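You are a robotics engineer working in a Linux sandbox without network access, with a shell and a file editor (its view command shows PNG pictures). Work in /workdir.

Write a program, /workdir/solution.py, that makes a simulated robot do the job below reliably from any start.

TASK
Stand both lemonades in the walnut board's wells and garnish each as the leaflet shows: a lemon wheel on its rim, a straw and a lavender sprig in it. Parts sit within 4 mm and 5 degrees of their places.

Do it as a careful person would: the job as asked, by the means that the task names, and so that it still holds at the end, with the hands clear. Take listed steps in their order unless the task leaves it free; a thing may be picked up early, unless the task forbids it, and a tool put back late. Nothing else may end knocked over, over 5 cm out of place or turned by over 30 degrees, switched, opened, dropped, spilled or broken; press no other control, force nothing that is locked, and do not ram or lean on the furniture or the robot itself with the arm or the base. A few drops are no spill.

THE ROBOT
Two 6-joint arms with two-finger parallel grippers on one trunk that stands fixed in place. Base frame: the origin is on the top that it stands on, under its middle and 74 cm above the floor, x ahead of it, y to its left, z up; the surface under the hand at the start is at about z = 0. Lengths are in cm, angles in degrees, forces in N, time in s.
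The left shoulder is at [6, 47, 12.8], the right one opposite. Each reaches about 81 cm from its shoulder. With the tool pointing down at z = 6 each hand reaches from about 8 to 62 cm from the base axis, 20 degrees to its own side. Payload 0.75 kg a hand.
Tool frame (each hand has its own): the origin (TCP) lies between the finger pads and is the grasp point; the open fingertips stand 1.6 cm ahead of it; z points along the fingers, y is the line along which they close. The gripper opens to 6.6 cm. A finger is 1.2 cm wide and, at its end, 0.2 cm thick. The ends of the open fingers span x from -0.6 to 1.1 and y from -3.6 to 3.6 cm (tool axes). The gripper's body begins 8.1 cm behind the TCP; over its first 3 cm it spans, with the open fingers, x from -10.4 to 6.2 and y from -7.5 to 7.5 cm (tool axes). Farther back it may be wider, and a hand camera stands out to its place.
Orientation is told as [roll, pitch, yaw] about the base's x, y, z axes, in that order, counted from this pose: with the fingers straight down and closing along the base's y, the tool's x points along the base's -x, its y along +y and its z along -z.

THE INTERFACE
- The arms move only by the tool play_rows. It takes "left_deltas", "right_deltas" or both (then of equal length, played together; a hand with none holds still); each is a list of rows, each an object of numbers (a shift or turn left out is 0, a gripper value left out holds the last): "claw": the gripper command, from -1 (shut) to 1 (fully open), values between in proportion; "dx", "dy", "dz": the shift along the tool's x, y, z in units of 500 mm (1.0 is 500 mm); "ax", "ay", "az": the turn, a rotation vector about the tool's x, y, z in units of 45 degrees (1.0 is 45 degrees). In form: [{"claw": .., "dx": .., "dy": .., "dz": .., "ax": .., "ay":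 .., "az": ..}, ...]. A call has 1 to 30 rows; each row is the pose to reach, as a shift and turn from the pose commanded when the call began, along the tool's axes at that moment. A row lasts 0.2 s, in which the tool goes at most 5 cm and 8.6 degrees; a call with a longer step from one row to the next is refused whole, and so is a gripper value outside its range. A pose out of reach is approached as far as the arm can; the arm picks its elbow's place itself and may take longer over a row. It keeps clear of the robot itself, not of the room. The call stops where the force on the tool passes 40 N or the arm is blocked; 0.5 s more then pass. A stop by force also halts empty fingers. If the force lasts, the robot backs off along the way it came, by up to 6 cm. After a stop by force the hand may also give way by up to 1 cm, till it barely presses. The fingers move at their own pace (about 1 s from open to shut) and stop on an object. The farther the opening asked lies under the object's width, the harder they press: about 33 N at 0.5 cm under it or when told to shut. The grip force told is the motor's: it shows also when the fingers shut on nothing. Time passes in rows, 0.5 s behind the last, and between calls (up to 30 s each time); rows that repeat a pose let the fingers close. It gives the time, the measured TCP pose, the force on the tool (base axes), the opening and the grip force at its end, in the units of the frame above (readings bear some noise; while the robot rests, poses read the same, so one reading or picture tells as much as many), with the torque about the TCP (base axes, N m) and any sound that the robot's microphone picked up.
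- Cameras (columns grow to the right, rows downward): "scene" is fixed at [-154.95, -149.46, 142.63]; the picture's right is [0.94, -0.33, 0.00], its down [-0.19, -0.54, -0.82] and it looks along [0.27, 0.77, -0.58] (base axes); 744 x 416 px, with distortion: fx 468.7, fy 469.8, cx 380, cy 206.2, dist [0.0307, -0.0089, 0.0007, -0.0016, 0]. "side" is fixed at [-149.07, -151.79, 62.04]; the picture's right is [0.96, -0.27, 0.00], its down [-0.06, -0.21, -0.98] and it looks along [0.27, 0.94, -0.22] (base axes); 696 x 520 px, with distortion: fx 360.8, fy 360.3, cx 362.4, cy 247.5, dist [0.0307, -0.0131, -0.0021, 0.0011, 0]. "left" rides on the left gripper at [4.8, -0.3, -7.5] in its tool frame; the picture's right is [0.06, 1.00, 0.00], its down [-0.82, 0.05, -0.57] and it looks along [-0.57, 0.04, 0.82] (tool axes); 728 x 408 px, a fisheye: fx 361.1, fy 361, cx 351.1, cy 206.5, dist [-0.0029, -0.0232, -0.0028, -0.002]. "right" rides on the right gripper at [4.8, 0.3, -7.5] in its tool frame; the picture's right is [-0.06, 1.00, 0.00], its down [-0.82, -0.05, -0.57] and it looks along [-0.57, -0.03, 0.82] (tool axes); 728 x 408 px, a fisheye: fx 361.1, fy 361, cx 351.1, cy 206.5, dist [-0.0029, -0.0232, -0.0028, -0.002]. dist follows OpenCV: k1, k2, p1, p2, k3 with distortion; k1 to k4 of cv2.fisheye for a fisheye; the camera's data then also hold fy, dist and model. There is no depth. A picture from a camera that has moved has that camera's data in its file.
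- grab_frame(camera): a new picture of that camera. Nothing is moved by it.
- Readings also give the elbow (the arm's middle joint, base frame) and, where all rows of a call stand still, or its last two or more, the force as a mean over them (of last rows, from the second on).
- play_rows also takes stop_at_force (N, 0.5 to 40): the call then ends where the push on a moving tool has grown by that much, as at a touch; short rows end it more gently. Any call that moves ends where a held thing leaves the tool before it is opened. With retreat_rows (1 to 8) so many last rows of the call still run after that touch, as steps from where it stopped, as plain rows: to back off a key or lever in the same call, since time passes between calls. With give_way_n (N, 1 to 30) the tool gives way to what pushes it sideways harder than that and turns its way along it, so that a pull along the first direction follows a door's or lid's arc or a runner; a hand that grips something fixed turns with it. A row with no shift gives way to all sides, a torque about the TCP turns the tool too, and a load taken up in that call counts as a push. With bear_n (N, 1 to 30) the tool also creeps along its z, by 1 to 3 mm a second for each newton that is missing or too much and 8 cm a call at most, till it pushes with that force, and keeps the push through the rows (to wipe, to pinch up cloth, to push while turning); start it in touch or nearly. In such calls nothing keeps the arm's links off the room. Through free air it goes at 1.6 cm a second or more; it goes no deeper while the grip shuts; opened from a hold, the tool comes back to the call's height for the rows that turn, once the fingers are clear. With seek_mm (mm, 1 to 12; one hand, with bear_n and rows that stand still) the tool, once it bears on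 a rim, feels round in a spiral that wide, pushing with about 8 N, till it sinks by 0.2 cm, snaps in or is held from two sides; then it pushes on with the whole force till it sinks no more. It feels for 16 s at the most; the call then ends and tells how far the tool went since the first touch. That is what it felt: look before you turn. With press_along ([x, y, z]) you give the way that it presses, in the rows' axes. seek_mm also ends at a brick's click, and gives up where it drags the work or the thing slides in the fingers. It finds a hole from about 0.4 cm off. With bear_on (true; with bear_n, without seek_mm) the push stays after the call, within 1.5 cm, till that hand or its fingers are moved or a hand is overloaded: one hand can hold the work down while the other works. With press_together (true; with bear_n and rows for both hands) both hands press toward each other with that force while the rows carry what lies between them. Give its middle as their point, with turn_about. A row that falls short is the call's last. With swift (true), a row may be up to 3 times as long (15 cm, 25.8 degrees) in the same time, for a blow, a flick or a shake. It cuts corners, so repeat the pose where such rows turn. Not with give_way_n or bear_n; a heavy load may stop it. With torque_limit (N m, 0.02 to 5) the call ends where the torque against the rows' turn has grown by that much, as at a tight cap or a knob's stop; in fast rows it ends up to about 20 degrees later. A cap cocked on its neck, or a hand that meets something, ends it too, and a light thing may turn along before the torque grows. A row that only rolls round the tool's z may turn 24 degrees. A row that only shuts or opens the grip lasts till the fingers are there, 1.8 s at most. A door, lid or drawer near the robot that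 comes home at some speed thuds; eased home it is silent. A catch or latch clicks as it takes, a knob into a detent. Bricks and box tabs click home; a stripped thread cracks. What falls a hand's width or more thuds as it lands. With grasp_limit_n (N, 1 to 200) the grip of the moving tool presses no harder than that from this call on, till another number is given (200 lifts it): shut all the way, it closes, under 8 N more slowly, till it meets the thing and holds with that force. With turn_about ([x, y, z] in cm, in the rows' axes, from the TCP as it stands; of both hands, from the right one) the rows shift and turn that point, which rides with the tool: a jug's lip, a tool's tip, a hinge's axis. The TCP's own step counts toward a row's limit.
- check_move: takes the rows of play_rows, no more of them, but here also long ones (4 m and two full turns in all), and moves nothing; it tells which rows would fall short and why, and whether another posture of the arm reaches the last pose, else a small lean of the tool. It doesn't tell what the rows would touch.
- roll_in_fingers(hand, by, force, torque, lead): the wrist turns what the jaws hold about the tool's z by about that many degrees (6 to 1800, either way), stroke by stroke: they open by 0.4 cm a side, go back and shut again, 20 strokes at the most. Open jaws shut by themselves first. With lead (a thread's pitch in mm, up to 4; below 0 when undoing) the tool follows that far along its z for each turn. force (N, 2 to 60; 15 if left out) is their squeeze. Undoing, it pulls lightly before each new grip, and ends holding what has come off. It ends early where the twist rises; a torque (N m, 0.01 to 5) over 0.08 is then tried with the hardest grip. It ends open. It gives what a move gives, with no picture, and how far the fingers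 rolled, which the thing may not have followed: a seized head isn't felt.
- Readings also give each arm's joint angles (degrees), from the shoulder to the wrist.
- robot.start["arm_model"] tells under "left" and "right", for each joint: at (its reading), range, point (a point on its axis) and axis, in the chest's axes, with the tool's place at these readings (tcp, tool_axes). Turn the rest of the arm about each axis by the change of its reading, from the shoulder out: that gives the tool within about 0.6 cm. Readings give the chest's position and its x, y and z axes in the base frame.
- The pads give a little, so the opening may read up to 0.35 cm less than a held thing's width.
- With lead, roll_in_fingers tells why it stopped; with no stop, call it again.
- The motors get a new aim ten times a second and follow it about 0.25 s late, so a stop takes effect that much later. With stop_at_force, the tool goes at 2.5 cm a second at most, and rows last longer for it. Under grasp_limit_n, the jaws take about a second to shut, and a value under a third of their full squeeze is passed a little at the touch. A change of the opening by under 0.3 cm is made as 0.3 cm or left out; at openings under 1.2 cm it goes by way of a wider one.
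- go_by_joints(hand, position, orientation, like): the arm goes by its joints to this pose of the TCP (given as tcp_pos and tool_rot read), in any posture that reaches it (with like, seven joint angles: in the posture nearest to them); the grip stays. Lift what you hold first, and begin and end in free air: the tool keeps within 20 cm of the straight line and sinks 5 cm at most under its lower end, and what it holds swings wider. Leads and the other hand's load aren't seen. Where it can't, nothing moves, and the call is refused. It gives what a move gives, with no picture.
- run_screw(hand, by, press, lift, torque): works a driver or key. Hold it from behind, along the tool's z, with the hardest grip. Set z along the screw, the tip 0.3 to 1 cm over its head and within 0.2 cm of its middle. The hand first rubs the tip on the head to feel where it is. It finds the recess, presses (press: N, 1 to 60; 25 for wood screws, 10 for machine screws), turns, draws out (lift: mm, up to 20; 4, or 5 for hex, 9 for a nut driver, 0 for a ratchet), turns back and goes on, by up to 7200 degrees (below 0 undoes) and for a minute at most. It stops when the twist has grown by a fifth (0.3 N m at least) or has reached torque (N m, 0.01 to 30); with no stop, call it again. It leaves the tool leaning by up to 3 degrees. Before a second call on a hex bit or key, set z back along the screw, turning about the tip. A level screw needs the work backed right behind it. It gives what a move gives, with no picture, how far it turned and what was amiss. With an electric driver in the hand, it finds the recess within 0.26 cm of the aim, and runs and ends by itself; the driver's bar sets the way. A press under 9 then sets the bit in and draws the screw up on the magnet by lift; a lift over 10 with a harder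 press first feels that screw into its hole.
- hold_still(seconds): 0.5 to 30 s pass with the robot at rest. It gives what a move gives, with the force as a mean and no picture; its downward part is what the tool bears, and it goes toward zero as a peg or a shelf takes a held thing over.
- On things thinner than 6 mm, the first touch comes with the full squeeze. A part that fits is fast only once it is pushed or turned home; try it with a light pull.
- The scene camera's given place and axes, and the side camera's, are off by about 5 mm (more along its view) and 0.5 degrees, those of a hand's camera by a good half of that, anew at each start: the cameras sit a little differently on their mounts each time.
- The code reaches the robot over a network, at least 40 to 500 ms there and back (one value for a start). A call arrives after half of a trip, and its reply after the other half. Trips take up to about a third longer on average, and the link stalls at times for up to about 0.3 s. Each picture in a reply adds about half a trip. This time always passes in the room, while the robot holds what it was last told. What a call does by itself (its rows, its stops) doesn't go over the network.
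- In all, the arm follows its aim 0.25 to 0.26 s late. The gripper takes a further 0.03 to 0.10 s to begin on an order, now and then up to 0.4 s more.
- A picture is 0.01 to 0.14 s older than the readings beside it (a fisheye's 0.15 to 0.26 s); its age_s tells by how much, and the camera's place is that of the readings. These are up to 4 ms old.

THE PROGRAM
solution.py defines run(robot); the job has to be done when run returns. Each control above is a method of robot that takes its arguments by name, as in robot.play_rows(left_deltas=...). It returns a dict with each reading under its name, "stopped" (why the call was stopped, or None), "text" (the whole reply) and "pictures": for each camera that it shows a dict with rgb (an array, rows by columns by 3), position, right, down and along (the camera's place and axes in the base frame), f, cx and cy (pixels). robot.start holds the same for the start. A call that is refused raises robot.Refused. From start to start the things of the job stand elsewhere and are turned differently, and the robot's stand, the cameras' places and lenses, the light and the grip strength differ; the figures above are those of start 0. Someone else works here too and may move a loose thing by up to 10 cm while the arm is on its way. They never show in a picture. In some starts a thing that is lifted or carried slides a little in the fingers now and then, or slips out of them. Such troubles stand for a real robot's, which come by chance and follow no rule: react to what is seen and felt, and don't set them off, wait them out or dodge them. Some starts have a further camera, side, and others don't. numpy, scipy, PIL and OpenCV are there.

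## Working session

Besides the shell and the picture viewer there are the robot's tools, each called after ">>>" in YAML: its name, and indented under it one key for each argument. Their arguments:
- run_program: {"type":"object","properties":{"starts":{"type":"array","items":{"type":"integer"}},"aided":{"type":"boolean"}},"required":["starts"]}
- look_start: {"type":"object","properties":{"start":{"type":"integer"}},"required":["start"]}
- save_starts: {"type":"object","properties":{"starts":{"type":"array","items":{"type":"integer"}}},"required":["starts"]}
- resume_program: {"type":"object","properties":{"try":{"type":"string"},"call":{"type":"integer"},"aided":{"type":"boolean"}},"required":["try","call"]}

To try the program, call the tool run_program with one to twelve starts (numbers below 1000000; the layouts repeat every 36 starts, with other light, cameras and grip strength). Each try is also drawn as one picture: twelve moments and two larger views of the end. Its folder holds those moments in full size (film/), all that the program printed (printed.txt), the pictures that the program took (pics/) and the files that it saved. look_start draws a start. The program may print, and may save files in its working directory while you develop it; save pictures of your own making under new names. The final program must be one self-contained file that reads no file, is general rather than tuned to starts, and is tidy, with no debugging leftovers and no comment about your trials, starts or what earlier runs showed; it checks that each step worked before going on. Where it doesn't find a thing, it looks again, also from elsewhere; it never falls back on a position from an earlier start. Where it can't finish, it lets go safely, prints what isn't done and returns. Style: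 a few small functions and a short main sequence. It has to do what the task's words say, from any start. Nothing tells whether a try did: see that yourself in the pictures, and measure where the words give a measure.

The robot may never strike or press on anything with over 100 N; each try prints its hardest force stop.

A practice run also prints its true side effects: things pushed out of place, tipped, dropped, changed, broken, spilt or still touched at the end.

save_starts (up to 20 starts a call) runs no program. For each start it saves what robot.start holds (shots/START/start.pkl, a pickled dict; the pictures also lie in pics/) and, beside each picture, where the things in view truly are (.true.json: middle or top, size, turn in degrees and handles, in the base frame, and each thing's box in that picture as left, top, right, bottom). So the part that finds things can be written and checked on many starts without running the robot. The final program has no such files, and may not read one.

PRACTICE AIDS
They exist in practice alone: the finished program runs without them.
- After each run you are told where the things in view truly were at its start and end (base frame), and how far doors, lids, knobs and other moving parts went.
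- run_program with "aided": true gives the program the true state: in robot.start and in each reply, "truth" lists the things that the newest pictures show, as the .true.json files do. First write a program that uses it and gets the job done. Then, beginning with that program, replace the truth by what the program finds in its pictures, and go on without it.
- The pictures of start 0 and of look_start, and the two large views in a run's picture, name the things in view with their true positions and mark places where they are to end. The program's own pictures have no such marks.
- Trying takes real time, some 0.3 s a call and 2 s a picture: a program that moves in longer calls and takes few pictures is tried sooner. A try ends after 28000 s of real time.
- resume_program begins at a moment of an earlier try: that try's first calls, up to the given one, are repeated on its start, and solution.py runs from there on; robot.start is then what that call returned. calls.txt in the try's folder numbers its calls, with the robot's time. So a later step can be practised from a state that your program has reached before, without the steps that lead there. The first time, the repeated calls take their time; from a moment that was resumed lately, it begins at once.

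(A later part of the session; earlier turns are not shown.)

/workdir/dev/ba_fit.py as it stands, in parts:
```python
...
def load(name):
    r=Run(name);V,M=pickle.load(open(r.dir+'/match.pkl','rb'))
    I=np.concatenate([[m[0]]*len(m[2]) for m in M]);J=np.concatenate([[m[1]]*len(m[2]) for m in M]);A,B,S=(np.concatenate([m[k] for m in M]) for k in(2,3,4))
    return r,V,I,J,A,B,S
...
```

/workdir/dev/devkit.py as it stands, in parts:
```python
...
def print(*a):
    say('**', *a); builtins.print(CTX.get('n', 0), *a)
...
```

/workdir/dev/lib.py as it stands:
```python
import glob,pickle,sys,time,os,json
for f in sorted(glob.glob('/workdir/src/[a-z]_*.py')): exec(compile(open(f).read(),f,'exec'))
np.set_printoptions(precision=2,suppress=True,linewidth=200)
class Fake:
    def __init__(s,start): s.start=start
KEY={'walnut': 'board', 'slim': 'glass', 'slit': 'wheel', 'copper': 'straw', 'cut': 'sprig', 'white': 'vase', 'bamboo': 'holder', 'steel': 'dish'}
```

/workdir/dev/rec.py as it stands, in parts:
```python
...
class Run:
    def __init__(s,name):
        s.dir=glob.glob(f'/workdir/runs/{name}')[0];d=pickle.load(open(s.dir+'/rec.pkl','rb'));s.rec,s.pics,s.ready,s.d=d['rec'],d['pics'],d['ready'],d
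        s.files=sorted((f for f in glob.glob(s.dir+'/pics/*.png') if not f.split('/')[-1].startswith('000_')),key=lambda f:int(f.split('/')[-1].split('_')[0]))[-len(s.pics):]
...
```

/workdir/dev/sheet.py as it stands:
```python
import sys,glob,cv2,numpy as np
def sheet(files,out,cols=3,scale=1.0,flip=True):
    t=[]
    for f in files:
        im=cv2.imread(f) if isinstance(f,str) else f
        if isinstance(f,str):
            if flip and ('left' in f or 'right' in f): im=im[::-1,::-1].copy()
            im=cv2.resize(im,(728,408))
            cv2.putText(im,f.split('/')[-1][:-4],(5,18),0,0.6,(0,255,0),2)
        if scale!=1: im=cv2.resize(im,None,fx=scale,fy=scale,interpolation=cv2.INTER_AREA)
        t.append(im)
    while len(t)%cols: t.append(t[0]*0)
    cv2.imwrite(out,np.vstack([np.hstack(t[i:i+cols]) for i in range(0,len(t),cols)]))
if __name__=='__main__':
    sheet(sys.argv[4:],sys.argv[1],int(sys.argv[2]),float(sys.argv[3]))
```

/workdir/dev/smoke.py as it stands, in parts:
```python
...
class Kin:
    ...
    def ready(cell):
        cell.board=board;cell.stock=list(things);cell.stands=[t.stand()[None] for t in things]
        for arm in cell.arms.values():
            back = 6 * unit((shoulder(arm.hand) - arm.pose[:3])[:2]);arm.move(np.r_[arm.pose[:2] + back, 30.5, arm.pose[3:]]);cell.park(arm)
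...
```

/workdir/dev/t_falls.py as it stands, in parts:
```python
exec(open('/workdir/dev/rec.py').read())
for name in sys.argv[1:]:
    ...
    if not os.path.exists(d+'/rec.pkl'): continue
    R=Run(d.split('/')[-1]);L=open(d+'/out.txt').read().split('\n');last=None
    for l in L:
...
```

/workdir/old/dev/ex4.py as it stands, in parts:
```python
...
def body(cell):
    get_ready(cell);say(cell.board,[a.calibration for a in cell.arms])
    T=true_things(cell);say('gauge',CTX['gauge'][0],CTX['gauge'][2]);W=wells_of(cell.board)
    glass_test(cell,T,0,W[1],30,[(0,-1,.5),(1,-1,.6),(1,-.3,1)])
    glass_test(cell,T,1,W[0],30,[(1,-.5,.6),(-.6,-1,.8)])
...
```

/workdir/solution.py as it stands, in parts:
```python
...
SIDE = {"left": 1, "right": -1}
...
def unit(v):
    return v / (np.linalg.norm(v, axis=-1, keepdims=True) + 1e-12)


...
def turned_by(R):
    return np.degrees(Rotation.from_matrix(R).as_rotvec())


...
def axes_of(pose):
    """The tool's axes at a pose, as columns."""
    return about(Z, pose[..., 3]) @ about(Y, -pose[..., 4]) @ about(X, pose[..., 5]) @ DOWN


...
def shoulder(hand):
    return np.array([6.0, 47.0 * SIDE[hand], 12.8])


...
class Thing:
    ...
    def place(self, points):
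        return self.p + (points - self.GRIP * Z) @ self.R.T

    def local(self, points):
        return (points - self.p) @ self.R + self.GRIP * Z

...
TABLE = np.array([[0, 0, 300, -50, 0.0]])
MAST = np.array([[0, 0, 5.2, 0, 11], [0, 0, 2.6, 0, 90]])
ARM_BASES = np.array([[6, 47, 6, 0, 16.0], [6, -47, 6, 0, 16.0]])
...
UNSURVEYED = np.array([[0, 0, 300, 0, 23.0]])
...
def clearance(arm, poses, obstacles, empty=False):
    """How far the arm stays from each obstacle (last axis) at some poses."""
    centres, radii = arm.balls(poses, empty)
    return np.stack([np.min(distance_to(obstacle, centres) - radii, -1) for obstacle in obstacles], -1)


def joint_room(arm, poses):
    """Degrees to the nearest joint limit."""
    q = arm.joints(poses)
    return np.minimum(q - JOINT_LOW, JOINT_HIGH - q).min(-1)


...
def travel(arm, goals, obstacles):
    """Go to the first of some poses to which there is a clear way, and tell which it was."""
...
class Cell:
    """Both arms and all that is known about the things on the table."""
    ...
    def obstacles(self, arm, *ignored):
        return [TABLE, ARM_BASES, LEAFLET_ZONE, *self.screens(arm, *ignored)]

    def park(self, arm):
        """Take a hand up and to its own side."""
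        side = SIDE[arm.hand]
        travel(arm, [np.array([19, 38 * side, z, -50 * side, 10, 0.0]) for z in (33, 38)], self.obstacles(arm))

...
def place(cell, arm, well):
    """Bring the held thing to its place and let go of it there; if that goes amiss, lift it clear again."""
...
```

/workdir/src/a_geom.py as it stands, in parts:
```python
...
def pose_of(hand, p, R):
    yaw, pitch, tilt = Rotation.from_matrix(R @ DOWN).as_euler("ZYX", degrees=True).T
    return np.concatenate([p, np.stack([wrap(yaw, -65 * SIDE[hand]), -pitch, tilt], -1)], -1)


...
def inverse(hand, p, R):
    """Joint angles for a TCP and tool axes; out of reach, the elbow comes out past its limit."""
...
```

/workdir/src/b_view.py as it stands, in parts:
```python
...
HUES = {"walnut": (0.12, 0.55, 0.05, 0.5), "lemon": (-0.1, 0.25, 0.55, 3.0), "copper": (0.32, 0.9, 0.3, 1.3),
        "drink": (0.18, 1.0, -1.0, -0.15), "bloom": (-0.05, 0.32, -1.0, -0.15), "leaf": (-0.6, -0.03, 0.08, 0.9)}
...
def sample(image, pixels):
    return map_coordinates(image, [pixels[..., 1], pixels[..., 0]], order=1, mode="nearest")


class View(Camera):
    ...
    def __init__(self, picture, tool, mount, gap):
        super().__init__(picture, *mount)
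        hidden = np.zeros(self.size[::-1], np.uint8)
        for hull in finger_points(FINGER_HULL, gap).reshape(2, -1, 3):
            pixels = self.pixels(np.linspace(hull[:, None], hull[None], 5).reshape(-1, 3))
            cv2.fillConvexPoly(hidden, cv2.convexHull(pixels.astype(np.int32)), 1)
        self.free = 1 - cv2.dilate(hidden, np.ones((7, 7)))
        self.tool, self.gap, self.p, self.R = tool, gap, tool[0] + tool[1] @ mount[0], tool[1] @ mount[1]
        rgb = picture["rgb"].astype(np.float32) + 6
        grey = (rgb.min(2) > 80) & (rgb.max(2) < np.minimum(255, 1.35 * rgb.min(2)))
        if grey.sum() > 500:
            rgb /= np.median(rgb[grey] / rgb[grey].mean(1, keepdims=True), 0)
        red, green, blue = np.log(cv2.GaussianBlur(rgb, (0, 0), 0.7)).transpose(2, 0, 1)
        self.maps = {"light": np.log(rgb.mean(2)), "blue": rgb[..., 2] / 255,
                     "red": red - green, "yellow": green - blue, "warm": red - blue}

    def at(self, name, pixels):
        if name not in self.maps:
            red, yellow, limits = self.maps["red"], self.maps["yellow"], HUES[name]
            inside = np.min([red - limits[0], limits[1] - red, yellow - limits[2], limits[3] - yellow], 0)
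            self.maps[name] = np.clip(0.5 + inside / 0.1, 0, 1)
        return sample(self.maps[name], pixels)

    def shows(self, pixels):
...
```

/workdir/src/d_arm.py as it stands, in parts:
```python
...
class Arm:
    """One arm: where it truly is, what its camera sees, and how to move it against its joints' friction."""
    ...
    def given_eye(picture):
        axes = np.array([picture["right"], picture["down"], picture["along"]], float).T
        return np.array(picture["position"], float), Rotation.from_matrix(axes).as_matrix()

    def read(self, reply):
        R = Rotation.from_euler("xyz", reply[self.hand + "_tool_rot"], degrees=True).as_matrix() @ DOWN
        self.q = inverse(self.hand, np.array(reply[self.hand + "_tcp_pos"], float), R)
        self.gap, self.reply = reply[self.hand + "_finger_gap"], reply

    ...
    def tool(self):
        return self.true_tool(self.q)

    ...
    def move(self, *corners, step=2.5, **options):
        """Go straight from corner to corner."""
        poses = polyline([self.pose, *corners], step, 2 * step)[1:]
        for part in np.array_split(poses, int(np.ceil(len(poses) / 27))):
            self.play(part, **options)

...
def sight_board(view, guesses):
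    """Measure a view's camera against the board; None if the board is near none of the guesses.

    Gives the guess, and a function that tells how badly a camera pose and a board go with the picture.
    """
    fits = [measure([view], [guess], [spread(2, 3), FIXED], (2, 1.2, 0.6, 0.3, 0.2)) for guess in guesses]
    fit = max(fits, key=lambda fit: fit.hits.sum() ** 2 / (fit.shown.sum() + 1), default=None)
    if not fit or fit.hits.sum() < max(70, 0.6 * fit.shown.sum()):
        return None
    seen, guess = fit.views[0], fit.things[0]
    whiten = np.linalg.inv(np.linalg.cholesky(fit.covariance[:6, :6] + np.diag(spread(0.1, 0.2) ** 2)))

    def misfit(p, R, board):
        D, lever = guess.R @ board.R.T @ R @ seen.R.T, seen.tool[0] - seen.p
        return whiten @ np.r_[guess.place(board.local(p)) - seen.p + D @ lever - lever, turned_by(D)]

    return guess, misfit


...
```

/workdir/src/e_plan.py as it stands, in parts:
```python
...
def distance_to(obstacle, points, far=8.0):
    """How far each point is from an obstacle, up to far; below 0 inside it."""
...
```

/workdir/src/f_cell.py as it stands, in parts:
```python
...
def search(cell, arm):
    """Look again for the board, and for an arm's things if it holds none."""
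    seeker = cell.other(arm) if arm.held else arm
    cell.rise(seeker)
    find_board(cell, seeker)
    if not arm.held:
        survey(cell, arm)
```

```bash
cd /workdir; cat > dev/t_body.py <<'E'
exec(open('/workdir/dev/rec.py').read())
for d in sorted(glob.glob(f'/workdir/runs/{sys.argv[1]}')):
    if not os.path.exists(d+'/rec.pkl'): continue
    R=Run(d.split('/')[-1]);L=open(d+'/out.txt').read().split('\n');seen=set()
    for l in L:
        m=re.search(r"'(\w+) hand out of reach.*?: .(.*)",l)
        if not m: continue
        call=int(l.split()[0]);h=m[1]
        def pose(p):
            eye,axes=Arm.given_eye(p);gm=R.ready['cal'][p['hand']][2];A=axes@gm[1].T;P=eye-A@gm[0];return pose_of(p['hand'],P,A),inverse(p['hand'],P,A)
        nxt=[p for p in R.pics if p['call']>call and p['hand']==h][:1];prv=[p for p in R.pics if p['call']<call and p['hand']==h][-1]
        oth=[p for p in R.pics if p['call']>call and p['hand']!=h][:1]
        why=re.sub(r"the arm would meet the robot's body",'BODY',m[2])[:60]
        np.set_printoptions(precision=0)
        print(d[-1],call,h[0],why.split('(')[-1],'| prev',pose(prv)[0],*(['next+%d'%(nxt[0]['call']-call),*pose(nxt[0])] if nxt else []),*(['oth',pose(oth[0])[0]] if oth else []))
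E
python3 dev/t_body.py '021_*' | sed 's/\. / /g; s/\.\]/]/g; s/  */ /g; s/short by//; s/degrees//' > /tmp/body.txt; wc -l /tmp/body.txt; grep -v BODY /tmp/body.txt | head; awk 'NR%3==0' /tmp/body.txt | head -40
```

```text
163 /tmp/body.txt
0 1382 l row 15: BODY;  1.7 cm and 0.0 )"} | prev [ 28 13 27 -40 -2 -57] next+2 [ -2 15 22 -75 5 44] [122 11 88 -34 111 45] oth [22 2 39 54 39 12]
1 599 r row 1: BODY;  0.6 cm and 1.0 )"} | prev [ 1 -32 13 -7 33 2] next+6 [ 3 -33 11 -10 34 2] [132 -20 142 -22 85 148] oth [ 15 4 24 -161 -30 57]
1 602 r row 1: BODY;  0.6 cm and 1.0 )"} | prev [ 1 -32 13 -7 33 2] next+3 [ 3 -33 11 -10 34 2] [132 -20 142 -22 85 148] oth [ 15 4 24 -161 -30 57]
1 607 r row 1: BODY;  0.9 cm and 1.0 )"} | prev [ 3 -33 11 -10 34 2] next+6 [ 3 -33 11 -10 34 2] [132 -20 142 -22 85 148] oth [ 15 4 24 -161 -30 57]
1 610 r row 1: BODY;  0.8 cm and 1.0 )"} | prev [ 3 -33 11 -10 34 2] next+3 [ 3 -33 11 -10 34 2] [132 -20 142 -22 85 148] oth [ 15 4 24 -161 -30 57]
1 615 r row 1: BODY;  0.9 cm and 1.0 )"} | prev [ 3 -33 11 -10 34 2] next+11 [ 12 -7 33 -67 -31 -4] [ 70 -3 78 24 84 138] oth [ 15 4 24 -161 -30 57]
1 618 r row 1: BODY;  0.9 cm and 1.0 )"} | prev [ 3 -33 11 -10 34 2] next+8 [ 12 -7 33 -67 -31 -4] [ 70 -3 78 24 84 138] oth [ 15 4 24 -161 -30 57]
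1 649 r row 1: BODY;  0.6 cm and 0.0 )"} | prev [ 1 -32 13 -8 33 2] next+6 [ 3 -33 10 -10 33 3] [132 -20 142 -22 84 149] oth [ 15 4 24 -161 -30 57]
1 652 r row 1: BODY;  1.0 cm and 1.0 )"} | prev [ 1 -32 13 -8 33 2] next+3 [ 3 -33 10 -10 33 3] [132 -20 142 -22 84 149] oth [ 15 4 24 -161 -30 57]
1 657 r row 1: BODY;  0.9 cm and 0.0 )"} | prev [ 3 -33 10 -10 33 3] next+6 [ 3 -33 10 -10 34 3] [132 -20 142 -22 84 149] oth [ 15 4 24 -161 -30 57]
1 660 r row 1: BODY;  0.9 cm and 0.0 )"} | prev [ 3 -33 10 -10 33 3] next+3 [ 3 -33 10 -10 34 3] [132 -20 142 -22 84 149] oth [ 15 4 24 -161 -30 57]
1 665 r row 1: BODY;  0.9 cm and 0.0 )"} | prev [ 3 -33 10 -10 34 3] next+11 [ 14 -7 41 -70 -35 6] [ 72 -4 65 15 86 148] oth [ 15 4 24 -161 -30 57]
1 668 r row 1: BODY;  0.9 cm and 0.0 )"} | prev [ 3 -33 10 -10 34 3] next+8 [ 14 -7 41 -70 -35 6] [ 72 -4 65 15 86 148] oth [ 15 4 24 -161 -30 57]
1 703 r row 1: BODY;  0.9 cm and 0.0 )"} | prev [ 1 -32 13 -12 33 3] next+6 [ 3 -32 10 -12 33 2] [130 -19 142 -22 84 149] oth [ 15 4 24 -161 -30 57]
1 706 r row 1: BODY;  0.8 cm and 0.0 )"} | prev [ 1 -32 13 -12 33 3] next+3 [ 3 -32 10 -12 33 2] [130 -19 142 -22 84 149] oth [ 15 4 24 -161 -30 57]
1 711 r row 1: BODY;  0.8 cm and 0.0 )"} | prev [ 3 -32 10 -12 33 2] next+6 [ 3 -32 10 -12 33 2] [130 -19 142 -22 84 149] oth [ 15 4 24 -161 -30 57]
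1 714 r row 1: BODY;  0.8 cm and 0.0 )"} | prev [ 3 -32 10 -12 33 2] next+3 [ 3 -32 10 -12 33 2] [130 -19 142 -22 84 149] oth [ 15 4 24 -161 -30 57]
1 719 r row 1: BODY;  0.9 cm and 0.0 )"} | prev [ 3 -32 10 -12 33 2] next+11 [ 13 -8 35 -79 -36 4] [ 74 -12 86 12 71 153] oth [ 15 4 24 -161 -30 57]
1 722 r row 1: BODY;  0.9 cm and 0.0 )"} | prev [ 3 -32 10 -12 33 2] next+8 [ 13 -8 35 -79 -36 4] [ 74 -12 86 12 71 153] oth [ 15 4 24 -161 -30 57]
1 766 r row 1: BODY;  0.8 cm and 0.0 )"} | prev [ 1 -32 13 -13 33 3] next+6 [ 3 -32 10 -13 33 3] [130 -19 142 -22 84 150] oth [ 15 4 24 -161 -30 57]
1 769 r row 1: BODY;  0.8 cm and 0.0 )"} | prev [ 1 -32 13 -13 33 3] next+3 [ 3 -32 10 -13 33 3] [130 -19 142 -22 84 150] oth [ 15 4 24 -161 -30 57]
1 774 r row 1: BODY;  0.8 cm and 0.0 )"} | prev [ 3 -32 10 -13 33 3] next+6 [ 3 -32 10 -13 34 3] [130 -19 142 -22 84 150] oth [ 15 4 24 -161 -30 57]
1 777 r row 1: BODY;  0.8 cm and 0.0 )"} | prev [ 3 -32 10 -13 33 3] next+3 [ 3 -32 10 -13 34 3] [130 -19 142 -22 84 150] oth [ 15 4 24 -161 -30 57]
1 782 r row 1: BODY;  0.9 cm and 0.0 )"} | prev [ 3 -32 10 -13 34 3] next+11 [ 22 -9 41 -105 -29 -14] [ 56 3 56 23 97 165] oth [ 15 4 24 -161 -30 57]
1 785 r row 1: BODY;  0.8 cm and 0.0 )"} | prev [ 3 -32 10 -13 34 3] next+8 [ 22 -9 41 -105 -29 -14] [ 56 3 56 23 97 165] oth [ 15 4 24 -161 -30 57]
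1 814 r row 1: BODY;  0.5 cm and 0.0 )"} | prev [ 1 -32 13 -12 33 3] next+6 [ 3 -32 10 -12 34 3] [131 -19 142 -22 84 150] oth [ 15 4 24 -161 -30 57]
1 817 r row 1: BODY;  0.8 cm and 1.0 )"} | prev [ 1 -32 13 -12 33 3] next+3 [ 3 -32 10 -12 34 3] [131 -19 142 -22 84 150] oth [ 15 4 24 -161 -30 57]
1 822 r row 1: BODY;  0.9 cm and 0.0 )"} | prev [ 3 -32 10 -12 34 3] next+6 [ 3 -32 10 -12 34 3] [131 -19 142 -22 84 150] oth [ 15 4 24 -161 -30 57]
1 825 r row 1: BODY;  0.8 cm and 0.0 )"} | prev [ 3 -32 10 -12 34 3] next+3 [ 3 -32 10 -12 34 3] [131 -19 142 -22 84 150] oth [ 15 4 24 -161 -30 57]
1 830 r row 1: BODY;  0.9 cm and 0.0 )"} | prev [ 3 -32 10 -12 34 3] next+12 [ 14 -14 39 207 -27 6] [ 92 -3 66 -29 109 -125] oth [ 15 4 24 -161 -30 57]
1 833 r row 1: BODY;  0.8 cm and 0.0 )"} | prev [ 3 -32 10 -12 34 3] next+9 [ 14 -14 39 207 -27 6] [ 92 -3 66 -29 109 -125] oth [ 15 4 24 -161 -30 57]
1 866 r row 1: BODY;  0.8 cm and 0.0 )"} | prev [ 1 -32 13 -13 34 3] next+6 [ 3 -32 10 -13 34 2] [130 -19 142 -22 84 150] oth [ 15 4 24 -161 -30 57]
1 869 r row 1: BODY;  0.8 cm and 0.0 )"} | prev [ 1 -32 13 -13 34 3] next+3 [ 3 -32 10 -13 34 2] [130 -19 142 -22 84 150] oth [ 15 4 24 -161 -30 57]
1 874 r row 1: BODY;  0.8 cm and 0.0 )"} | prev [ 3 -32 10 -13 34 2] next+6 [ 3 -32 10 -13 34 2] [130 -18 142 -22 84 150] oth [ 15 4 24 -161 -30 57]
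1 877 r row 1: BODY;  0.8 cm and 0.0 )"} | prev [ 3 -32 10 -13 34 2] next+3 [ 3 -32 10 -13 34 2] [130 -18 142 -22 84 150] oth [ 15 4 24 -161 -30 57]
1 882 r row 1: BODY;  0.8 cm and 0.0 )"} | prev [ 3 -32 10 -13 34 2] next+12 [ 16 -10 38 216 -27 10] [ 89 3 62 -29 104 -135] oth [ 15 4 24 -161 -30 57]
1 885 r row 1: BODY;  0.8 cm and 0.0 )"} | prev [ 3 -32 10 -13 34 2] next+9 [ 16 -10 38 216 -27 10] [ 89 3 62 -29 104 -135] oth [ 15 4 24 -161 -30 57]
1 1023 l row 21: BODY;  0.5 cm and 1.0 )"} | prev [ 19 -11 21 -153 39 6] next+2 [ -3 -8 17 -111 -5 57] [117 46 46 -57 96 0] oth [ 16 -19 27 74 49 12]
2 643 r row 16: BODY;  2.3 cm and 5.0 )"} | prev [ 16 -19 27 17 -25 51] next+2 [-5 -6 28 -1 13 52] [119 -12 109 -44 47 133] oth [ 14 3 41 -153 56 7]
2 850 r row 13: BODY;  0.7 cm and 3.0 )"} | prev [ 21 -13 29 21 5 48] next+2 [-4 -5 30 14 25 40] [115 -10 99 -32 56 102] oth [ 13 3 40 -49 48 2]
```

```bash
cd /workdir; python3 - <<'E'
s=open('src/b_view.py').read()
s=s.replace('''        self.maps = {"light": np.log(rgb.mean(2)), "blue": rgb[..., 2] / 255,
                     "red": red - green, "yellow": green - blue, "warm": red - blue}

    def at(self, name, pixels):
        if name not in self.maps:
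            red, yellow, limits = self.maps["red"], self.maps["yellow"], HUES[name]
            inside = np.min([red - limits[0], limits[1] - red, yellow - limits[2], limits[3] - yellow], 0)
            self.maps[name] = np.clip(0.5 + inside / 0.1, 0, 1)
        return sample(self.maps[name], pixels)
''','''        self.maps = {"light": np.log(rgb.mean(2)), "blue": rgb[..., 2] / 255, "red": red - green, "yellow": green - blue}

    def at(self, name, pixels):
        if name in self.maps:
            return sample(self.maps[name], pixels)
        red, yellow = self.at("red", pixels), self.at("yellow", pixels)
        if name == "warm":
            return red + yellow
        limits = HUES[name]
        inside = np.min([red - limits[0], limits[1] - red, yellow - limits[2], limits[3] - yellow], 0)
        return np.clip(0.5 + inside / 0.1, 0, 1)
''')
open('src/b_view.py','w').write(s)
s=open('src/d_arm.py').read()
s=s.replace('''    seen, guess = fit.views[0], fit.things[0]
''','''    seen, guess = fit.views[0], fit.things[0]
    eye, axes, lever = seen.p, seen.R, seen.tool[0] - seen.p
''').replace('''        D, lever = guess.R @ board.R.T @ R @ seen.R.T, seen.tool[0] - seen.p
        return whiten @ np.r_[guess.place(board.local(p)) - seen.p + D @ lever - lever, turned_by(D)]''','''        D = guess.R @ board.R.T @ R @ axes.T
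        return whiten @ np.r_[guess.place(board.local(p)) - eye + D @ lever - lever, turned_by(D)]''')
open('src/d_arm.py','w').write(s)
E
cat > dev/ex_body.py <<'E'
import pickle, time
def run(robot):
    cell = Cell(robot); rng = np.random.default_rng(int(robot.start['left_tcp_pos'][0] * 1000)); data = []
    for arm in cell.arms.values():
        back = 6 * unit((shoulder(arm.hand) - arm.pose[:3])[:2]); arm.move(np.r_[arm.pose[:2] + back, 30.5, arm.pose[3:]]); cell.park(arm)
    for arm in cell.arms.values():
        s = SIDE[arm.hand]
        for base in ([19, 38, 33, -50, 10, 0], [18, 12, 34, -70, 10, 0], [14, 12, 35, -10, 25, -30], [14, 14, 35, -130, 20, 30], [4, 22, 34, -90, 10, 0]):
            try: travel(arm, [np.array(base, float) * [1, s, 1, s, 1, s]], cell.obstacles(arm) + [UNSURVEYED])
            except Trouble: continue
            n = 30000
            P = np.c_[rng.uniform([-15, -20, 3], [30, 50, 45], (n, 3)) * [1, s, 1], rng.uniform([-175, -35, -60], [175, 65, 60], (n, 3)) + [-65 * s, 0, 0]]
            P = P[joint_room(arm, P) > 2]
            c = clearance(arm, P, [MAST, ARM_BASES, TABLE]); P = np.vstack([P[(c[:, 0] < 1) & (c[:, 1] > 4) & (c[:, 2] > 0)][:100], P[(c[:, 1] < 4) & (c[:, 0] > 5) & (c[:, 2] > 0)][:100]])
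            P = [p for p in P[rng.permutation(len(P))] if joint_room(arm, np.linspace(arm.pose, p, 30)).min() > 1][:60]
            for goal in P:
                poses = np.linspace(arm.pose, goal, 31); A = axes_of(poses)
                rows = np.c_[(poses[1:, :3] - poses[0, :3]) @ A[0] / 50, turned_by(A[0].T @ A[1:]) / 45]
                try: r = robot.check_move(**{arm.hand + '_deltas': [dict(zip(("dx", "dy", "dz", "ax", "ay", "az"), row)) for row in rows.tolist()]})
                except robot.Refused as e: r = {'text': 'REFUSED ' + str(e)}
                data.append((arm.hand, poses, {k: v for k, v in r.items() if k != 'pictures'}))
        cell.park(arm)
    pickle.dump(data, open('body.pkl', 'wb')); print(len(data))
E
cat src/[a-z]_*.py dev/ex_body.py > solution.py; python3 -m py_compile solution.py
```

```text
(no output)
```

>>> run_program:
  starts: [0,2]
  aided: true

```text
start 0: the program ran to its end; ended at 53 s after 16 calls; force stops 0; side effects: none; picture: runs/022_start0/film.png
truly, at the start (base frame, cm): walnut serving board middle [20.1, -0.5, 0.9], turned -94.0 degrees; slim lemonade glass middle [15.6, 18.7, 7.5], turned -124.0 degrees; slit lemon wheel middle [6.9, -22.1, 3.2], turned -32.0 degrees; copper straw middle [25.2, -22.7, 10.6], turned -79.0 degrees; cut lavender sprig middle [27.7, 19.5, 11.2], turned -91.0 degrees; slim lemonade glass middle [11.2, 33.9, 7.5], turned -74.0 degrees; slit lemon wheel middle [3.9, -26.8, 3.2], turned -32.0 degrees; copper straw middle [26.3, -28.1, 10.6], turned -79.0 degrees; cut lavender sprig middle [35.2, 28.8, 11.2], turned -111.0 degrees; leaflet middle [42.7, -6.6, 13.3], turned -89.0 degrees; white bud vase middle [27.1, 22.0, 3.5], turned -90.0 degrees;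 bamboo straw holder middle [25.7, -25.4, 2.5], turned -79.0 degrees; white bud vase middle [35.0, 31.4, 3.5], turned -109.0 degrees; steel garnish dish middle [8.2, -26.2, 1.8], turned -122.0 degrees
truly, at the end (base frame, cm): walnut serving board middle [20.1, -0.5, 0.9], turned -94.0 degrees; slim lemonade glass middle [15.6, 18.7, 7.5], turned -124.0 degrees; slit lemon wheel middle [6.9, -22.1, 3.2], turned -32.0 degrees; copper straw middle [25.2, -22.7, 10.6], turned -79.0 degrees; cut lavender sprig middle [27.7, 19.5, 11.2], turned -91.0 degrees; slim lemonade glass middle [11.2, 33.9, 7.5], turned -74.0 degrees; slit lemon wheel middle [3.9, -26.8, 3.2], turned -32.0 degrees; copper straw middle [26.3, -28.1, 10.6], turned -79.0 degrees; cut lavender sprig middle [35.2, 28.8, 11.2], turned -111.0 degrees; bamboo straw holder middle [25.7, -25.4, 2.5], turned -79.0 degrees; white bud vase middle [35.0, 31.4, 3.5], turned -109.0 degrees; white bud vase middle [27.1, 22.0, 3.5], turned -90.0 degrees; steel garnish dish middle [8.2, -26.2, 1.8], turned -122.0 degrees
0

start 2: the program ran to its end; ended at 51 s after 16 calls; force stops 0; side effects: none; picture: runs/022_start2/film.png
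truly, at the start (base frame, cm): walnut serving board middle [16.9, -1.2, 0.9], turned -86.0 degrees; slim lemonade glass middle [19.1, 17.2, 7.5], turned -116.0 degrees; slit lemon wheel middle [1.1, -21.5, 3.2], turned -11.0 degrees; copper straw middle [24.9, -24.1, 10.6], turned -126.0 degrees; cut lavender sprig middle [29.7, 17.0, 11.2], turned -103.0 degrees; slim lemonade glass middle [6.0, 29.1, 7.5], turned -68.0 degrees; slit lemon wheel middle [0.0, -27.0, 3.2], turned -11.0 degrees; copper straw middle [21.7, -28.6, 10.6], turned -126.0 degrees; cut lavender sprig middle [24.7, 32.6, 11.2], turned -111.0 degrees; white bud vase middle [29.6, 19.5, 3.5], turned -102.0 degrees; bamboo straw holder middle [23.3, -26.3, 2.5], turned -126.0 degrees; leaflet middle [48.7, 3.1, 13.3], turned -99.0 degrees; white bud vase middle [24.5, 35.1, 3.5], turned -109.0 degrees; steel garnish dish middle [3.9, -24.9, 1.8], turned -101.0 degrees
truly, at the end (base frame, cm): walnut serving board middle [16.9, -1.2, 0.9], turned -86.0 degrees; slim lemonade glass middle [19.1, 17.2, 7.5], turned -116.0 degrees; slit lemon wheel middle [1.1, -21.5, 3.2], turned -11.0 degrees; copper straw middle [24.9, -24.1, 10.6], turned -126.0 degrees; cut lavender sprig middle [29.7, 17.0, 11.2], turned -103.0 degrees; slim lemonade glass middle [6.0, 29.1, 7.5], turned -68.0 degrees; slit lemon wheel middle [0.0, -27.0, 3.2], turned -11.0 degrees; copper straw middle [21.7, -28.6, 10.6], turned -126.0 degrees; cut lavender sprig middle [24.7, 32.6, 11.2], turned -111.0 degrees; white bud vase middle [24.5, 35.1, 3.5], turned -109.0 degrees; bamboo straw holder middle [23.3, -26.3, 2.5], turned -126.0 degrees; white bud vase middle [29.6, 19.5, 3.5], turned -102.0 degrees; steel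 garnish dish middle [3.9, -24.9, 1.8], turned -101.0 degrees
0
```

```bash
cd /workdir; sed -i 's/(c\[:, 1\] > 4)/(c[:, 1] > 3.9)/; s/(c\[:, 1\] < 4) & (c\[:, 0\] > 5)/(c[:, 1] < 2) \& (c[:, 0] > 3.9)/' dev/ex_body.py; cat src/[a-z]_*.py dev/ex_body.py > solution.py; python3 -m py_compile solution.py
```

```text
(no output)
```

>>> run_program:
  starts: [0]
  aided: true

```text
start 0: the program ran to its end; ended at 205 s after 616 calls; force stops 0; side effects: none; picture: runs/023_start0/film.png
truly, at the start (base frame, cm): walnut serving board middle [20.1, -0.5, 0.9], turned -94.0 degrees; slim lemonade glass middle [15.6, 18.7, 7.5], turned -124.0 degrees; slit lemon wheel middle [6.9, -22.1, 3.2], turned -32.0 degrees; copper straw middle [25.2, -22.7, 10.6], turned -79.0 degrees; cut lavender sprig middle [27.7, 19.5, 11.2], turned -91.0 degrees; slim lemonade glass middle [11.2, 33.9, 7.5], turned -74.0 degrees; slit lemon wheel middle [3.9, -26.8, 3.2], turned -32.0 degrees; copper straw middle [26.3, -28.1, 10.6], turned -79.0 degrees; cut lavender sprig middle [35.2, 28.8, 11.2], turned -111.0 degrees; leaflet middle [42.7, -6.6, 13.3], turned -89.0 degrees; white bud vase middle [27.1, 22.0, 3.5], turned -90.0 degrees; bamboo straw holder middle [25.7, -25.4, 2.5], turned -79.0 degrees; white bud vase middle [35.0, 31.4, 3.5], turned -109.0 degrees; steel garnish dish middle [8.2, -26.2, 1.8], turned -122.0 degrees
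truly, at the end (base frame, cm): walnut serving board middle [20.1, -0.5, 0.9], turned -94.0 degrees; slim lemonade glass middle [15.6, 18.7, 7.5], turned -124.0 degrees; slit lemon wheel middle [6.9, -22.1, 3.2], turned -32.0 degrees; copper straw middle [25.2, -22.7, 10.6], turned -79.0 degrees; cut lavender sprig middle [27.7, 19.5, 11.2], turned -91.0 degrees; slim lemonade glass middle [11.2, 33.9, 7.5], turned -74.0 degrees; slit lemon wheel middle [3.9, -26.8, 3.2], turned -32.0 degrees; copper straw middle [26.3, -28.1, 10.6], turned -79.0 degrees; cut lavender sprig middle [35.2, 28.8, 11.2], turned -111.0 degrees; bamboo straw holder middle [25.7, -25.4, 2.5], turned -79.0 degrees; white bud vase middle [35.0, 31.4, 3.5], turned -109.0 degrees; white bud vase middle [27.1, 22.0, 3.5], turned -90.0 degrees; steel garnish dish middle [8.2, -26.2, 1.8], turned -122.0 degrees
600
```

```bash
cd /workdir; python3 - <<'E'
import pickle,glob,collections,re
D=pickle.load(open(sorted(glob.glob('runs/*/body.pkl'))[-1],'rb'));print(len(D))
for d in D[:4]: print(d[2])
print(collections.Counter(re.sub(r'[\d.]+','#',w) for d in D for w in re.findall(r'row \d+: ([^;]*)',d[2]['text'])))
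E
```

```text
600
{'stopped': None, 'text': "left hand would fall short: row 23, 24, 25, 26, 27, 28, 29, 30 (row 23: the arm would meet the robot's body; short by 0.9 cm and 2.0 degrees; no clear posture reaches the last pose from here)", 'left hand would fall short': "row 23, 24, 25, 26, 27, 28, 29, 30 (row 23: the arm would meet the robot's body; short by 0.9 cm and 2.0 degrees; no clear posture reaches the last pose from here)", 'truth': [{'name': 'walnut serving board', 'centre': [20.1, -0.5, 0.9], 'size': [25.0, 12.0, 1.7], 'yaw': -94.0, 'tilt': 0, 'foot_top_z': [0.0, 1.7]}, {'name': 'slim lemonade glass', 'centre': [15.6, 18.7, 7.5], 'size': [5.8, 5.8, 15.0], 'yaw': -124.0, 'tilt': 0, 'foot_top_z': [0.0, 15.0]}, {'name': 'slit lemon wheel', 'centre': [6.9, -22.1, 3.2], 'size': [5.0, 0.7, 4.9], 'yaw': -32.0, 'tilt': 0, 'foot_top_z': [0.8, 5.7]}, {'name': 'copper straw', 'centre': [25.2, -22.7, 10.6], 'size': [0.8, 0.8, 20.0], 'yaw': -79.0, 'tilt': 0, 'foot_top_z': [0.6, 20.6]}, {'name': 'cut lavender sprig', 'centre': [27.7, 19.5, 11.2], 'size': [1.2, 1.2, 23.0], 'yaw': -91.0, 'tilt': 23, 'foot_top_z': [0.3, 22.0]}, {'name': 'slim lemonade glass', 'centre': [11.2, 33.9, 7.5], 'size': [5.8, 5.8, 15.0], 'yaw': -74.0, 'tilt': 0, 'foot_top_z': [0.0, 15.0]}, {'name': 'slit lemon wheel', 'centre': [3.9, -26.8, 3.2], 'size': [5.0, 0.7, 4.9], 'yaw': -32.0, 'tilt': 0, 'foot_top_z': [0.8, 5.7]}, {'name': 'copper straw', 'centre': [26.3, -28.1, 10.6], 'size': [0.8, 0.8, 20.0], 'yaw': -79.0, 'tilt': 0, 'foot_top_z': [0.6, 20.6]}, {'name': 'cut lavender sprig', 'centre': [35.2, 28.8, 11.2], 'size': [1.2, 1.2, 23.0], 'yaw': -111.0, 'tilt': 23, 'foot_top_z': [0.3, 22.1]}, {'name': 'bamboo straw holder', 'centre': [25.7, -25.4, 2.5], 'size': [11.0, 5.5, 5.0], 'yaw': -79.0, 'tilt':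 0, 'foot_top_z': [0.0, 5.0]}, {'name': 'white bud vase', 'centre': [35.0, 31.4, 3.5], 'size': [5.0, 5.0, 7.0], 'yaw': -109.0, 'tilt': 0, 'foot_top_z': [0.0, 7.0]}, {'name': 'white bud vase', 'centre': [27.1, 22.0, 3.5], 'size': [5.0, 5.0, 7.0], 'yaw': -90.0, 'tilt': 0, 'foot_top_z': [0.0, 7.0]}, {'name': 'steel garnish dish', 'centre': [8.2, -26.2, 1.8], 'size': [12.0, 7.0, 3.6], 'yaw': -122.0, 'tilt': 0, 'foot_top_z': [0.0, 3.6]}]}
{'stopped': None, 'text': "left hand would fall short: row 22, 23, 24, 25, 26, 27, 28, 29, 30 (row 22: the arm would meet the robot's body; short by 0.7 cm and 2.0 degrees; no clear posture reaches the last pose from here)", 'left hand would fall short': "row 22, 23, 24, 25, 26, 27, 28, 29, 30 (row 22: the arm would meet the robot's body; short by 0.7 cm and 2.0 degrees; no clear posture reaches the last pose from here)", 'truth': [{'name': 'walnut serving board', 'centre': [20.1, -0.5, 0.9], 'size': [25.0, 12.0, 1.7], 'yaw': -94.0, 'tilt': 0, 'foot_top_z': [0.0, 1.7]}, {'name': 'slim lemonade glass', 'centre': [15.6, 18.7, 7.5], 'size': [5.8, 5.8, 15.0], 'yaw': -124.0, 'tilt': 0, 'foot_top_z': [0.0, 15.0]}, {'name': 'slit lemon wheel', 'centre': [6.9, -22.1, 3.2], 'size': [5.0, 0.7, 4.9], 'yaw': -32.0, 'tilt': 0, 'foot_top_z': [0.8, 5.7]}, {'name': 'copper straw', 'centre': [25.2, -22.7, 10.6], 'size': [0.8, 0.8, 20.0], 'yaw': -79.0, 'tilt': 0, 'foot_top_z': [0.6, 20.6]}, {'name': 'cut lavender sprig', 'centre': [27.7, 19.5, 11.2], 'size': [1.2, 1.2, 23.0], 'yaw': -91.0, 'tilt': 23, 'foot_top_z': [0.3, 22.0]}, {'name': 'slim lemonade glass', 'centre': [11.2, 33.9, 7.5], 'size': [5.8, 5.8, 15.0], 'yaw': -74.0, 'tilt': 0, 'foot_top_z': [0.0, 15.0]}, {'name': 'slit lemon wheel', 'centre': [3.9, -26.8, 3.2], 'size': [5.0, 0.7, 4.9], 'yaw': -32.0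, 'tilt': 0, 'foot_top_z': [0.8, 5.7]}, {'name': 'copper straw', 'centre': [26.3, -28.1, 10.6], 'size': [0.8, 0.8, 20.0], 'yaw': -79.0, 'tilt': 0, 'foot_top_z': [0.6, 20.6]}, {'name': 'cut lavender sprig', 'centre': [35.2, 28.8, 11.2], 'size': [1.2, 1.2, 23.0], 'yaw': -111.0, 'tilt': 23, 'foot_top_z': [0.3, 22.1]}, {'name': 'bamboo straw holder', 'centre': [25.7, -25.4, 2.5], 'size': [11.0, 5.5, 5.0], 'yaw': -79.0, 'tilt': 0, 'foot_top_z': [0.0, 5.0]}, {'name': 'white bud vase', 'centre': [35.0, 31.4, 3.5], 'size': [5.0, 5.0, 7.0], 'yaw': -109.0, 'tilt': 0, 'foot_top_z': [0.0, 7.0]}, {'name': 'white bud vase', 'centre': [27.1, 22.0, 3.5], 'size': [5.0, 5.0, 7.0], 'yaw': -90.0, 'tilt': 0, 'foot_top_z': [0.0, 7.0]}, {'name': 'steel garnish dish', 'centre': [8.2, -26.2, 1.8], 'size': [12.0, 7.0, 3.6], 'yaw': -122.0, 'tilt': 0, 'foot_top_z': [0.0, 3.6]}]}
{'stopped': None, 'text': "left hand would fall short: row 23, 24, 25, 26, 27, 28, 29, 30 (row 23: the arm would meet the robot's body; short by 0.9 cm and 3.0 degrees; no clear posture reaches the last pose from here)", 'left hand would fall short': "row 23, 24, 25, 26, 27, 28, 29, 30 (row 23: the arm would meet the robot's body; short by 0.9 cm and 3.0 degrees; no clear posture reaches the last pose from here)", 'truth': [{'name': 'walnut serving board', 'centre': [20.1, -0.5, 0.9], 'size': [25.0, 12.0, 1.7], 'yaw': -94.0, 'tilt': 0, 'foot_top_z': [0.0, 1.7]}, {'name': 'slim lemonade glass', 'centre': [15.6, 18.7, 7.5], 'size': [5.8, 5.8, 15.0], 'yaw': -124.0, 'tilt': 0, 'foot_top_z': [0.0, 15.0]}, {'name': 'slit lemon wheel', 'centre': [6.9, -22.1, 3.2], 'size': [5.0, 0.7, 4.9], 'yaw': -32.0, 'tilt': 0, 'foot_top_z': [0.8, 5.7]}, {'name': 'copper straw', 'centre': [25.2, -22.7, 10.6], 'size': [0.8, 0.8, 20.0], 'yaw': -79.0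, 'tilt': 0, 'foot_top_z': [0.6, 20.6]}, {'name': 'cut lavender sprig', 'centre': [27.7, 19.5, 11.2], 'size': [1.2, 1.2, 23.0], 'yaw': -91.0, 'tilt': 23, 'foot_top_z': [0.3, 22.0]}, {'name': 'slim lemonade glass', 'centre': [11.2, 33.9, 7.5], 'size': [5.8, 5.8, 15.0], 'yaw': -74.0, 'tilt': 0, 'foot_top_z': [0.0, 15.0]}, {'name': 'slit lemon wheel', 'centre': [3.9, -26.8, 3.2], 'size': [5.0, 0.7, 4.9], 'yaw': -32.0, 'tilt': 0, 'foot_top_z': [0.8, 5.7]}, {'name': 'copper straw', 'centre': [26.3, -28.1, 10.6], 'size': [0.8, 0.8, 20.0], 'yaw': -79.0, 'tilt': 0, 'foot_top_z': [0.6, 20.6]}, {'name': 'cut lavender sprig', 'centre': [35.2, 28.8, 11.2], 'size': [1.2, 1.2, 23.0], 'yaw': -111.0, 'tilt': 23, 'foot_top_z': [0.3, 22.1]}, {'name': 'bamboo straw holder', 'centre': [25.7, -25.4, 2.5], 'size': [11.0, 5.5, 5.0], 'yaw': -79.0, 'tilt': 0, 'foot_top_z': [0.0, 5.0]}, {'name': 'white bud vase', 'centre': [35.0, 31.4, 3.5], 'size': [5.0, 5.0, 7.0], 'yaw': -109.0, 'tilt': 0, 'foot_top_z': [0.0, 7.0]}, {'name': 'white bud vase', 'centre': [27.1, 22.0, 3.5], 'size': [5.0, 5.0, 7.0], 'yaw': -90.0, 'tilt': 0, 'foot_top_z': [0.0, 7.0]}, {'name': 'steel garnish dish', 'centre': [8.2, -26.2, 1.8], 'size': [12.0, 7.0, 3.6], 'yaw': -122.0, 'tilt': 0, 'foot_top_z': [0.0, 3.6]}]}
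{'stopped': None, 'text': "left hand would fall short: row 25, 26, 27, 28, 29, 30 (row 25: the arm would meet the robot's body; short by 0.8 cm and 3.0 degrees; no clear posture reaches the last pose from here)", 'left hand would fall short': "row 25, 26, 27, 28, 29, 30 (row 25: the arm would meet the robot's body; short by 0.8 cm and 3.0 degrees; no clear posture reaches the last pose from here)", 'truth': [{'name': 'walnut serving board', 'centre': [20.1, -0.5, 0.9], 'size': [25.0, 12.0, 1.7], 'yaw': -94.0, 'tilt': 0, 'foot_top_z': [0.0, 1.7]}, {'name': 'slim lemonade glass', 'centre': [15.6, 18.7, 7.5], 'size': [5.8, 5.8, 15.0], 'yaw': -124.0, 'tilt': 0, 'foot_top_z': [0.0, 15.0]}, {'name': 'slit lemon wheel', 'centre': [6.9, -22.1, 3.2], 'size': [5.0, 0.7, 4.9], 'yaw': -32.0, 'tilt': 0, 'foot_top_z': [0.8, 5.7]}, {'name': 'copper straw', 'centre': [25.2, -22.7, 10.6], 'size': [0.8, 0.8, 20.0], 'yaw': -79.0, 'tilt': 0, 'foot_top_z': [0.6, 20.6]}, {'name': 'cut lavender sprig', 'centre': [27.7, 19.5, 11.2], 'size': [1.2, 1.2, 23.0], 'yaw': -91.0, 'tilt': 23, 'foot_top_z': [0.3, 22.0]}, {'name': 'slim lemonade glass', 'centre': [11.2, 33.9, 7.5], 'size': [5.8, 5.8, 15.0], 'yaw': -74.0, 'tilt': 0, 'foot_top_z': [0.0, 15.0]}, {'name': 'slit lemon wheel', 'centre': [3.9, -26.8, 3.2], 'size': [5.0, 0.7, 4.9], 'yaw': -32.0, 'tilt': 0, 'foot_top_z': [0.8, 5.7]}, {'name': 'copper straw', 'centre': [26.3, -28.1, 10.6], 'size': [0.8, 0.8, 20.0], 'yaw': -79.0, 'tilt': 0, 'foot_top_z': [0.6, 20.6]}, {'name': 'cut lavender sprig', 'centre': [35.2, 28.8, 11.2], 'size': [1.2, 1.2, 23.0], 'yaw': -111.0, 'tilt': 23, 'foot_top_z': [0.3, 22.1]}, {'name': 'bamboo straw holder', 'centre': [25.7, -25.4, 2.5], 'size': [11.0, 5.5, 5.0], 'yaw': -79.0, 'tilt': 0, 'foot_top_z': [0.0, 5.0]}, {'name':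 'white bud vase', 'centre': [35.0, 31.4, 3.5], 'size': [5.0, 5.0, 7.0], 'yaw': -109.0, 'tilt': 0, 'foot_top_z': [0.0, 7.0]}, {'name': 'white bud vase', 'centre': [27.1, 22.0, 3.5], 'size': [5.0, 5.0, 7.0], 'yaw': -90.0, 'tilt': 0, 'foot_top_z': [0.0, 7.0]}, {'name': 'steel garnish dish', 'centre': [8.2, -26.2, 1.8], 'size': [12.0, 7.0, 3.6], 'yaw': -122.0, 'tilt': 0, 'foot_top_z': [0.0, 3.6]}]}
Counter({"the arm would meet the robot's body": 352, 'joint # at its end (# is at the shoulder)': 4, "the arm can't take that pose from this posture": 2})
```

```bash
cd /workdir; cat > dev/t_body2.py <<'E'
exec(open('/workdir/dev/lib.py').read())
import re
D=pickle.load(open('/workdir/runs/023_start0/body.pkl','rb'))
cell=Cell(Fake(pickle.load(open('/workdir/shots/0/start.pkl','rb'))))
B=[];F=[]
for h,poses,r in D:
    m=re.search(r'row (\d+): (.*?);',r['text']);k=int(m[1]) if m else 31
    F+=[(h,p) for p in poses[max(1,k-8):k]]
    if m and 'body' in m[2]: B.append((h,poses[k-1],poses[k]))
def balls(h,p): return cell.arms[h].balls(np.array(p))
if __name__=='__main__':
  for name,obs,sel in (('mast',MAST,lambda p:abs(p[1])<24),('base',ARM_BASES,lambda p:abs(p[1])>=24)):
    rows=[]
    for h,a,b in B:
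        if not sel(b): continue
        c,r=balls(h,(a+b)/2);d=distance_to(obs,c,20)-r;i=np.argmin(d);rows.append((d[i],i,*c[i],*(a+b)/2))
    rows=np.array(rows);print(name,len(rows),np.percentile(rows[:,0],[0,5,25,50,75,90,95,100]))
    for i in np.unique(rows[:,1]):
        s=rows[rows[:,1]==i];print('  ball',int(i),len(s),np.percentile(s[:,0],[0,50,100]),'z',np.percentile(s[:,4],[0,100]))
    print(rows[np.argsort(-rows[:,0])[:8]].round(1))
E
python3 dev/t_body2.py
```

```text
mast 179 [-5.98 -4.82 -3.78 -2.76 -1.39 -0.22  1.05  4.2 ]
  ball 0 7 [-2.25 -1.63  0.47] z [ 7.65 22.75]
  ball 1 4 [-2.52 -1.3  -0.65] z [10.04 24.49]
  ball 3 2 [-3.15 -1.98 -0.81] z [23.5  38.51]
  ball 4 4 [-3.35 -0.54  0.42] z [ 6.48 28.84]
  ball 5 1 [2.31 2.31 2.31] z [43.38 43.38]
  ball 6 2 [-3.08 -3.06 -3.05] z [24.22 26.97]
  ball 7 2 [-1.74 -0.34  1.05] z [21.74 29.15]
  ball 8 10 [-4.12 -2.31 -1.18] z [10.04 37.34]
  ball 9 6 [-2.3  -2.01  0.39] z [ 3.26 20.36]
  ball 10 1 [-1.89 -1.89 -1.89] z [9.12 9.12]
  ball 11 1 [-2.21 -2.21 -2.21] z [14.87 14.87]
  ball 12 1 [-1.41 -1.41 -1.41] z [28.6 28.6]
  ball 13 4 [-3.34 -2.74  0.02] z [ 9.1  28.81]
  ball 14 3 [-3.57 -3.36 -2.13] z [20.4  31.56]
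  ball 15 6 [-3.07 -1.27  2.71] z [20.1  32.78]
  ball 16 3 [-3.32 -2.09 -2.01] z [21.05 41.98]
  ball 17 8 [-3.89 -3.39 -1.19] z [18.07 38.6 ]
  ball 18 13 [-4.18 -3.12  1.76] z [15.09 47.77]
  ball 19 9 [-4.95 -4.15 -2.56] z [30.72 41.65]
  ball 20 3 [-4.39 -2.61 -2.42] z [31.07 42.15]
  ball 21 17 [-4.59 -3.07  1.62] z [10.2  47.21]
  ball 22 3 [-2.7  -1.2   2.61] z [29.   41.94]
  ball 23 42 [-5.39 -2.74  4.2 ] z [19.2  52.59]
  ball 24 6 [-4.73 -3.35 -0.88] z [26.51 39.19]
  ball 25 12 [-5.63 -4.7  -2.75] z [23.89 41.67]
  ball 26 6 [-5.98 -3.11  1.92] z [20.7  44.43]
  ball 34 3 [-4.55 -3.74 -1.01] z [25.67 40.76]
[[   4.2   23.    -8.7    4.6   41.7   -1.     9.9   32.3 -101.2    8.1   37.6]
 [   2.7   15.    -5.     4.4   20.1   -5.2    9.    14.9   16.1   28.2   -6.1]
 [   2.6   22.    -2.6   -6.3   29.   -10.9   -3.3   25.   208.9   10.2  -53.1]
 [   2.3    5.    -4.2    4.7   43.4   -9.6    4.2   39.3 -163.5   44.3   38.1]
 [   1.9   26.    -1.5    8.    44.4   -9.    17.2   28.4 -110.7  -20.5  -30.9]
 [   1.8   18.    -0.2   -7.4   40.5   -8.9  -12.3   34.1  121.2    5.6   31.3]
 [   1.7   23.    -6.5    3.3   43.5    1.9    7.6   34.1 -114.4    3.8   33.6]
 [   1.6   21.    -4.     6.    22.4  -11.6    4.8   13.5 -198.2   39.4   43.6]]
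base 173 [-3.43 -2.23 -1.   -0.06  1.11  2.34  2.63  4.46]
  ball 0 33 [-2.57  0.12  3.56] z [ 8.93 19.12]
  ball 1 3 [-1.26 -0.95 -0.23] z [15.33 15.7 ]
  ball 2 3 [-2.29 -2.2  -1.09] z [14.14 15.78]
  ball 3 9 [-1.54 -0.89  4.46] z [11.28 17.72]
  ball 4 4 [-2.75  0.55  2.32] z [12.27 17.98]
  ball 5 8 [-2.59  0.14  2.62] z [12.56 17.21]
  ball 6 3 [-0.87  0.96  1.64] z [12.17 15.75]
  ball 7 4 [-0.87  0.68  2.64] z [16.08 16.97]
  ball 8 5 [-1.09  0.25  1.59] z [15.14 17.45]
  ball 9 33 [-3.43  0.01  3.36] z [ 9.39 19.91]
  ball 10 10 [-2.16 -0.08  2.36] z [ 9.96 18.57]
  ball 11 5 [-2.21 -1.22  0.96] z [13.36 17.5 ]
  ball 12 9 [-1.81 -0.38 -0.1 ] z [12.73 16.34]
  ball 13 2 [-0.81 -0.63 -0.46] z [14.78 16.74]
  ball 14 9 [-1.92 -0.8   0.61] z [12.07 17.89]
  ball 15 2 [0.91 1.42 1.94] z [14.95 15.69]
  ball 16 5 [-1.19  0.4   1.29] z [14.46 18.58]
  ball 17 6 [-1.48  0.07  2.37] z [14.73 17.9 ]
  ball 18 6 [-1.43  0.93  2.02] z [14.74 18.74]
  ball 21 1 [-0.06 -0.06 -0.06] z [15.76 15.76]
  ball 22 8 [-0.9   0.84  3.45] z [12.79 18.84]
  ball 23 5 [-2.83  1.2   2.83] z [10.31 17.26]
[[   4.5    3.     3.1  -35.7   11.3    7.2  -33.4    8.5  120.9  -19.7   -0.7]
 [   3.6    0.     5.1   36.9    9.3    2.9   36.1   12.  -102.8  -19.9  -40. ]
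 [   3.4   22.    13.    38.4   15.4   15.2   33.5    7.4  -11.4  -14.3  -32.3]
 [   3.4    9.     6.1   41.3   19.9    9.3   40.    19.1  -95.3   36.1  -38.5]
 [   3.2    9.    10.9   38.6   14.1   13.8   39.2   12.2  -77.6  -10.2  -50.4]
 [   2.9    0.    12.7   40.3   10.6   15.9   38.9    9.8   43.8   47.6   43.4]
 [   2.9    9.     9.2  -38.3   17.1    7.9  -40.4   19.7  109.    35.2   40.1]
 [   2.8   23.    14.9   39.2   10.3    6.5   29.4    6.7   79.4  -28.8   37. ]]
```

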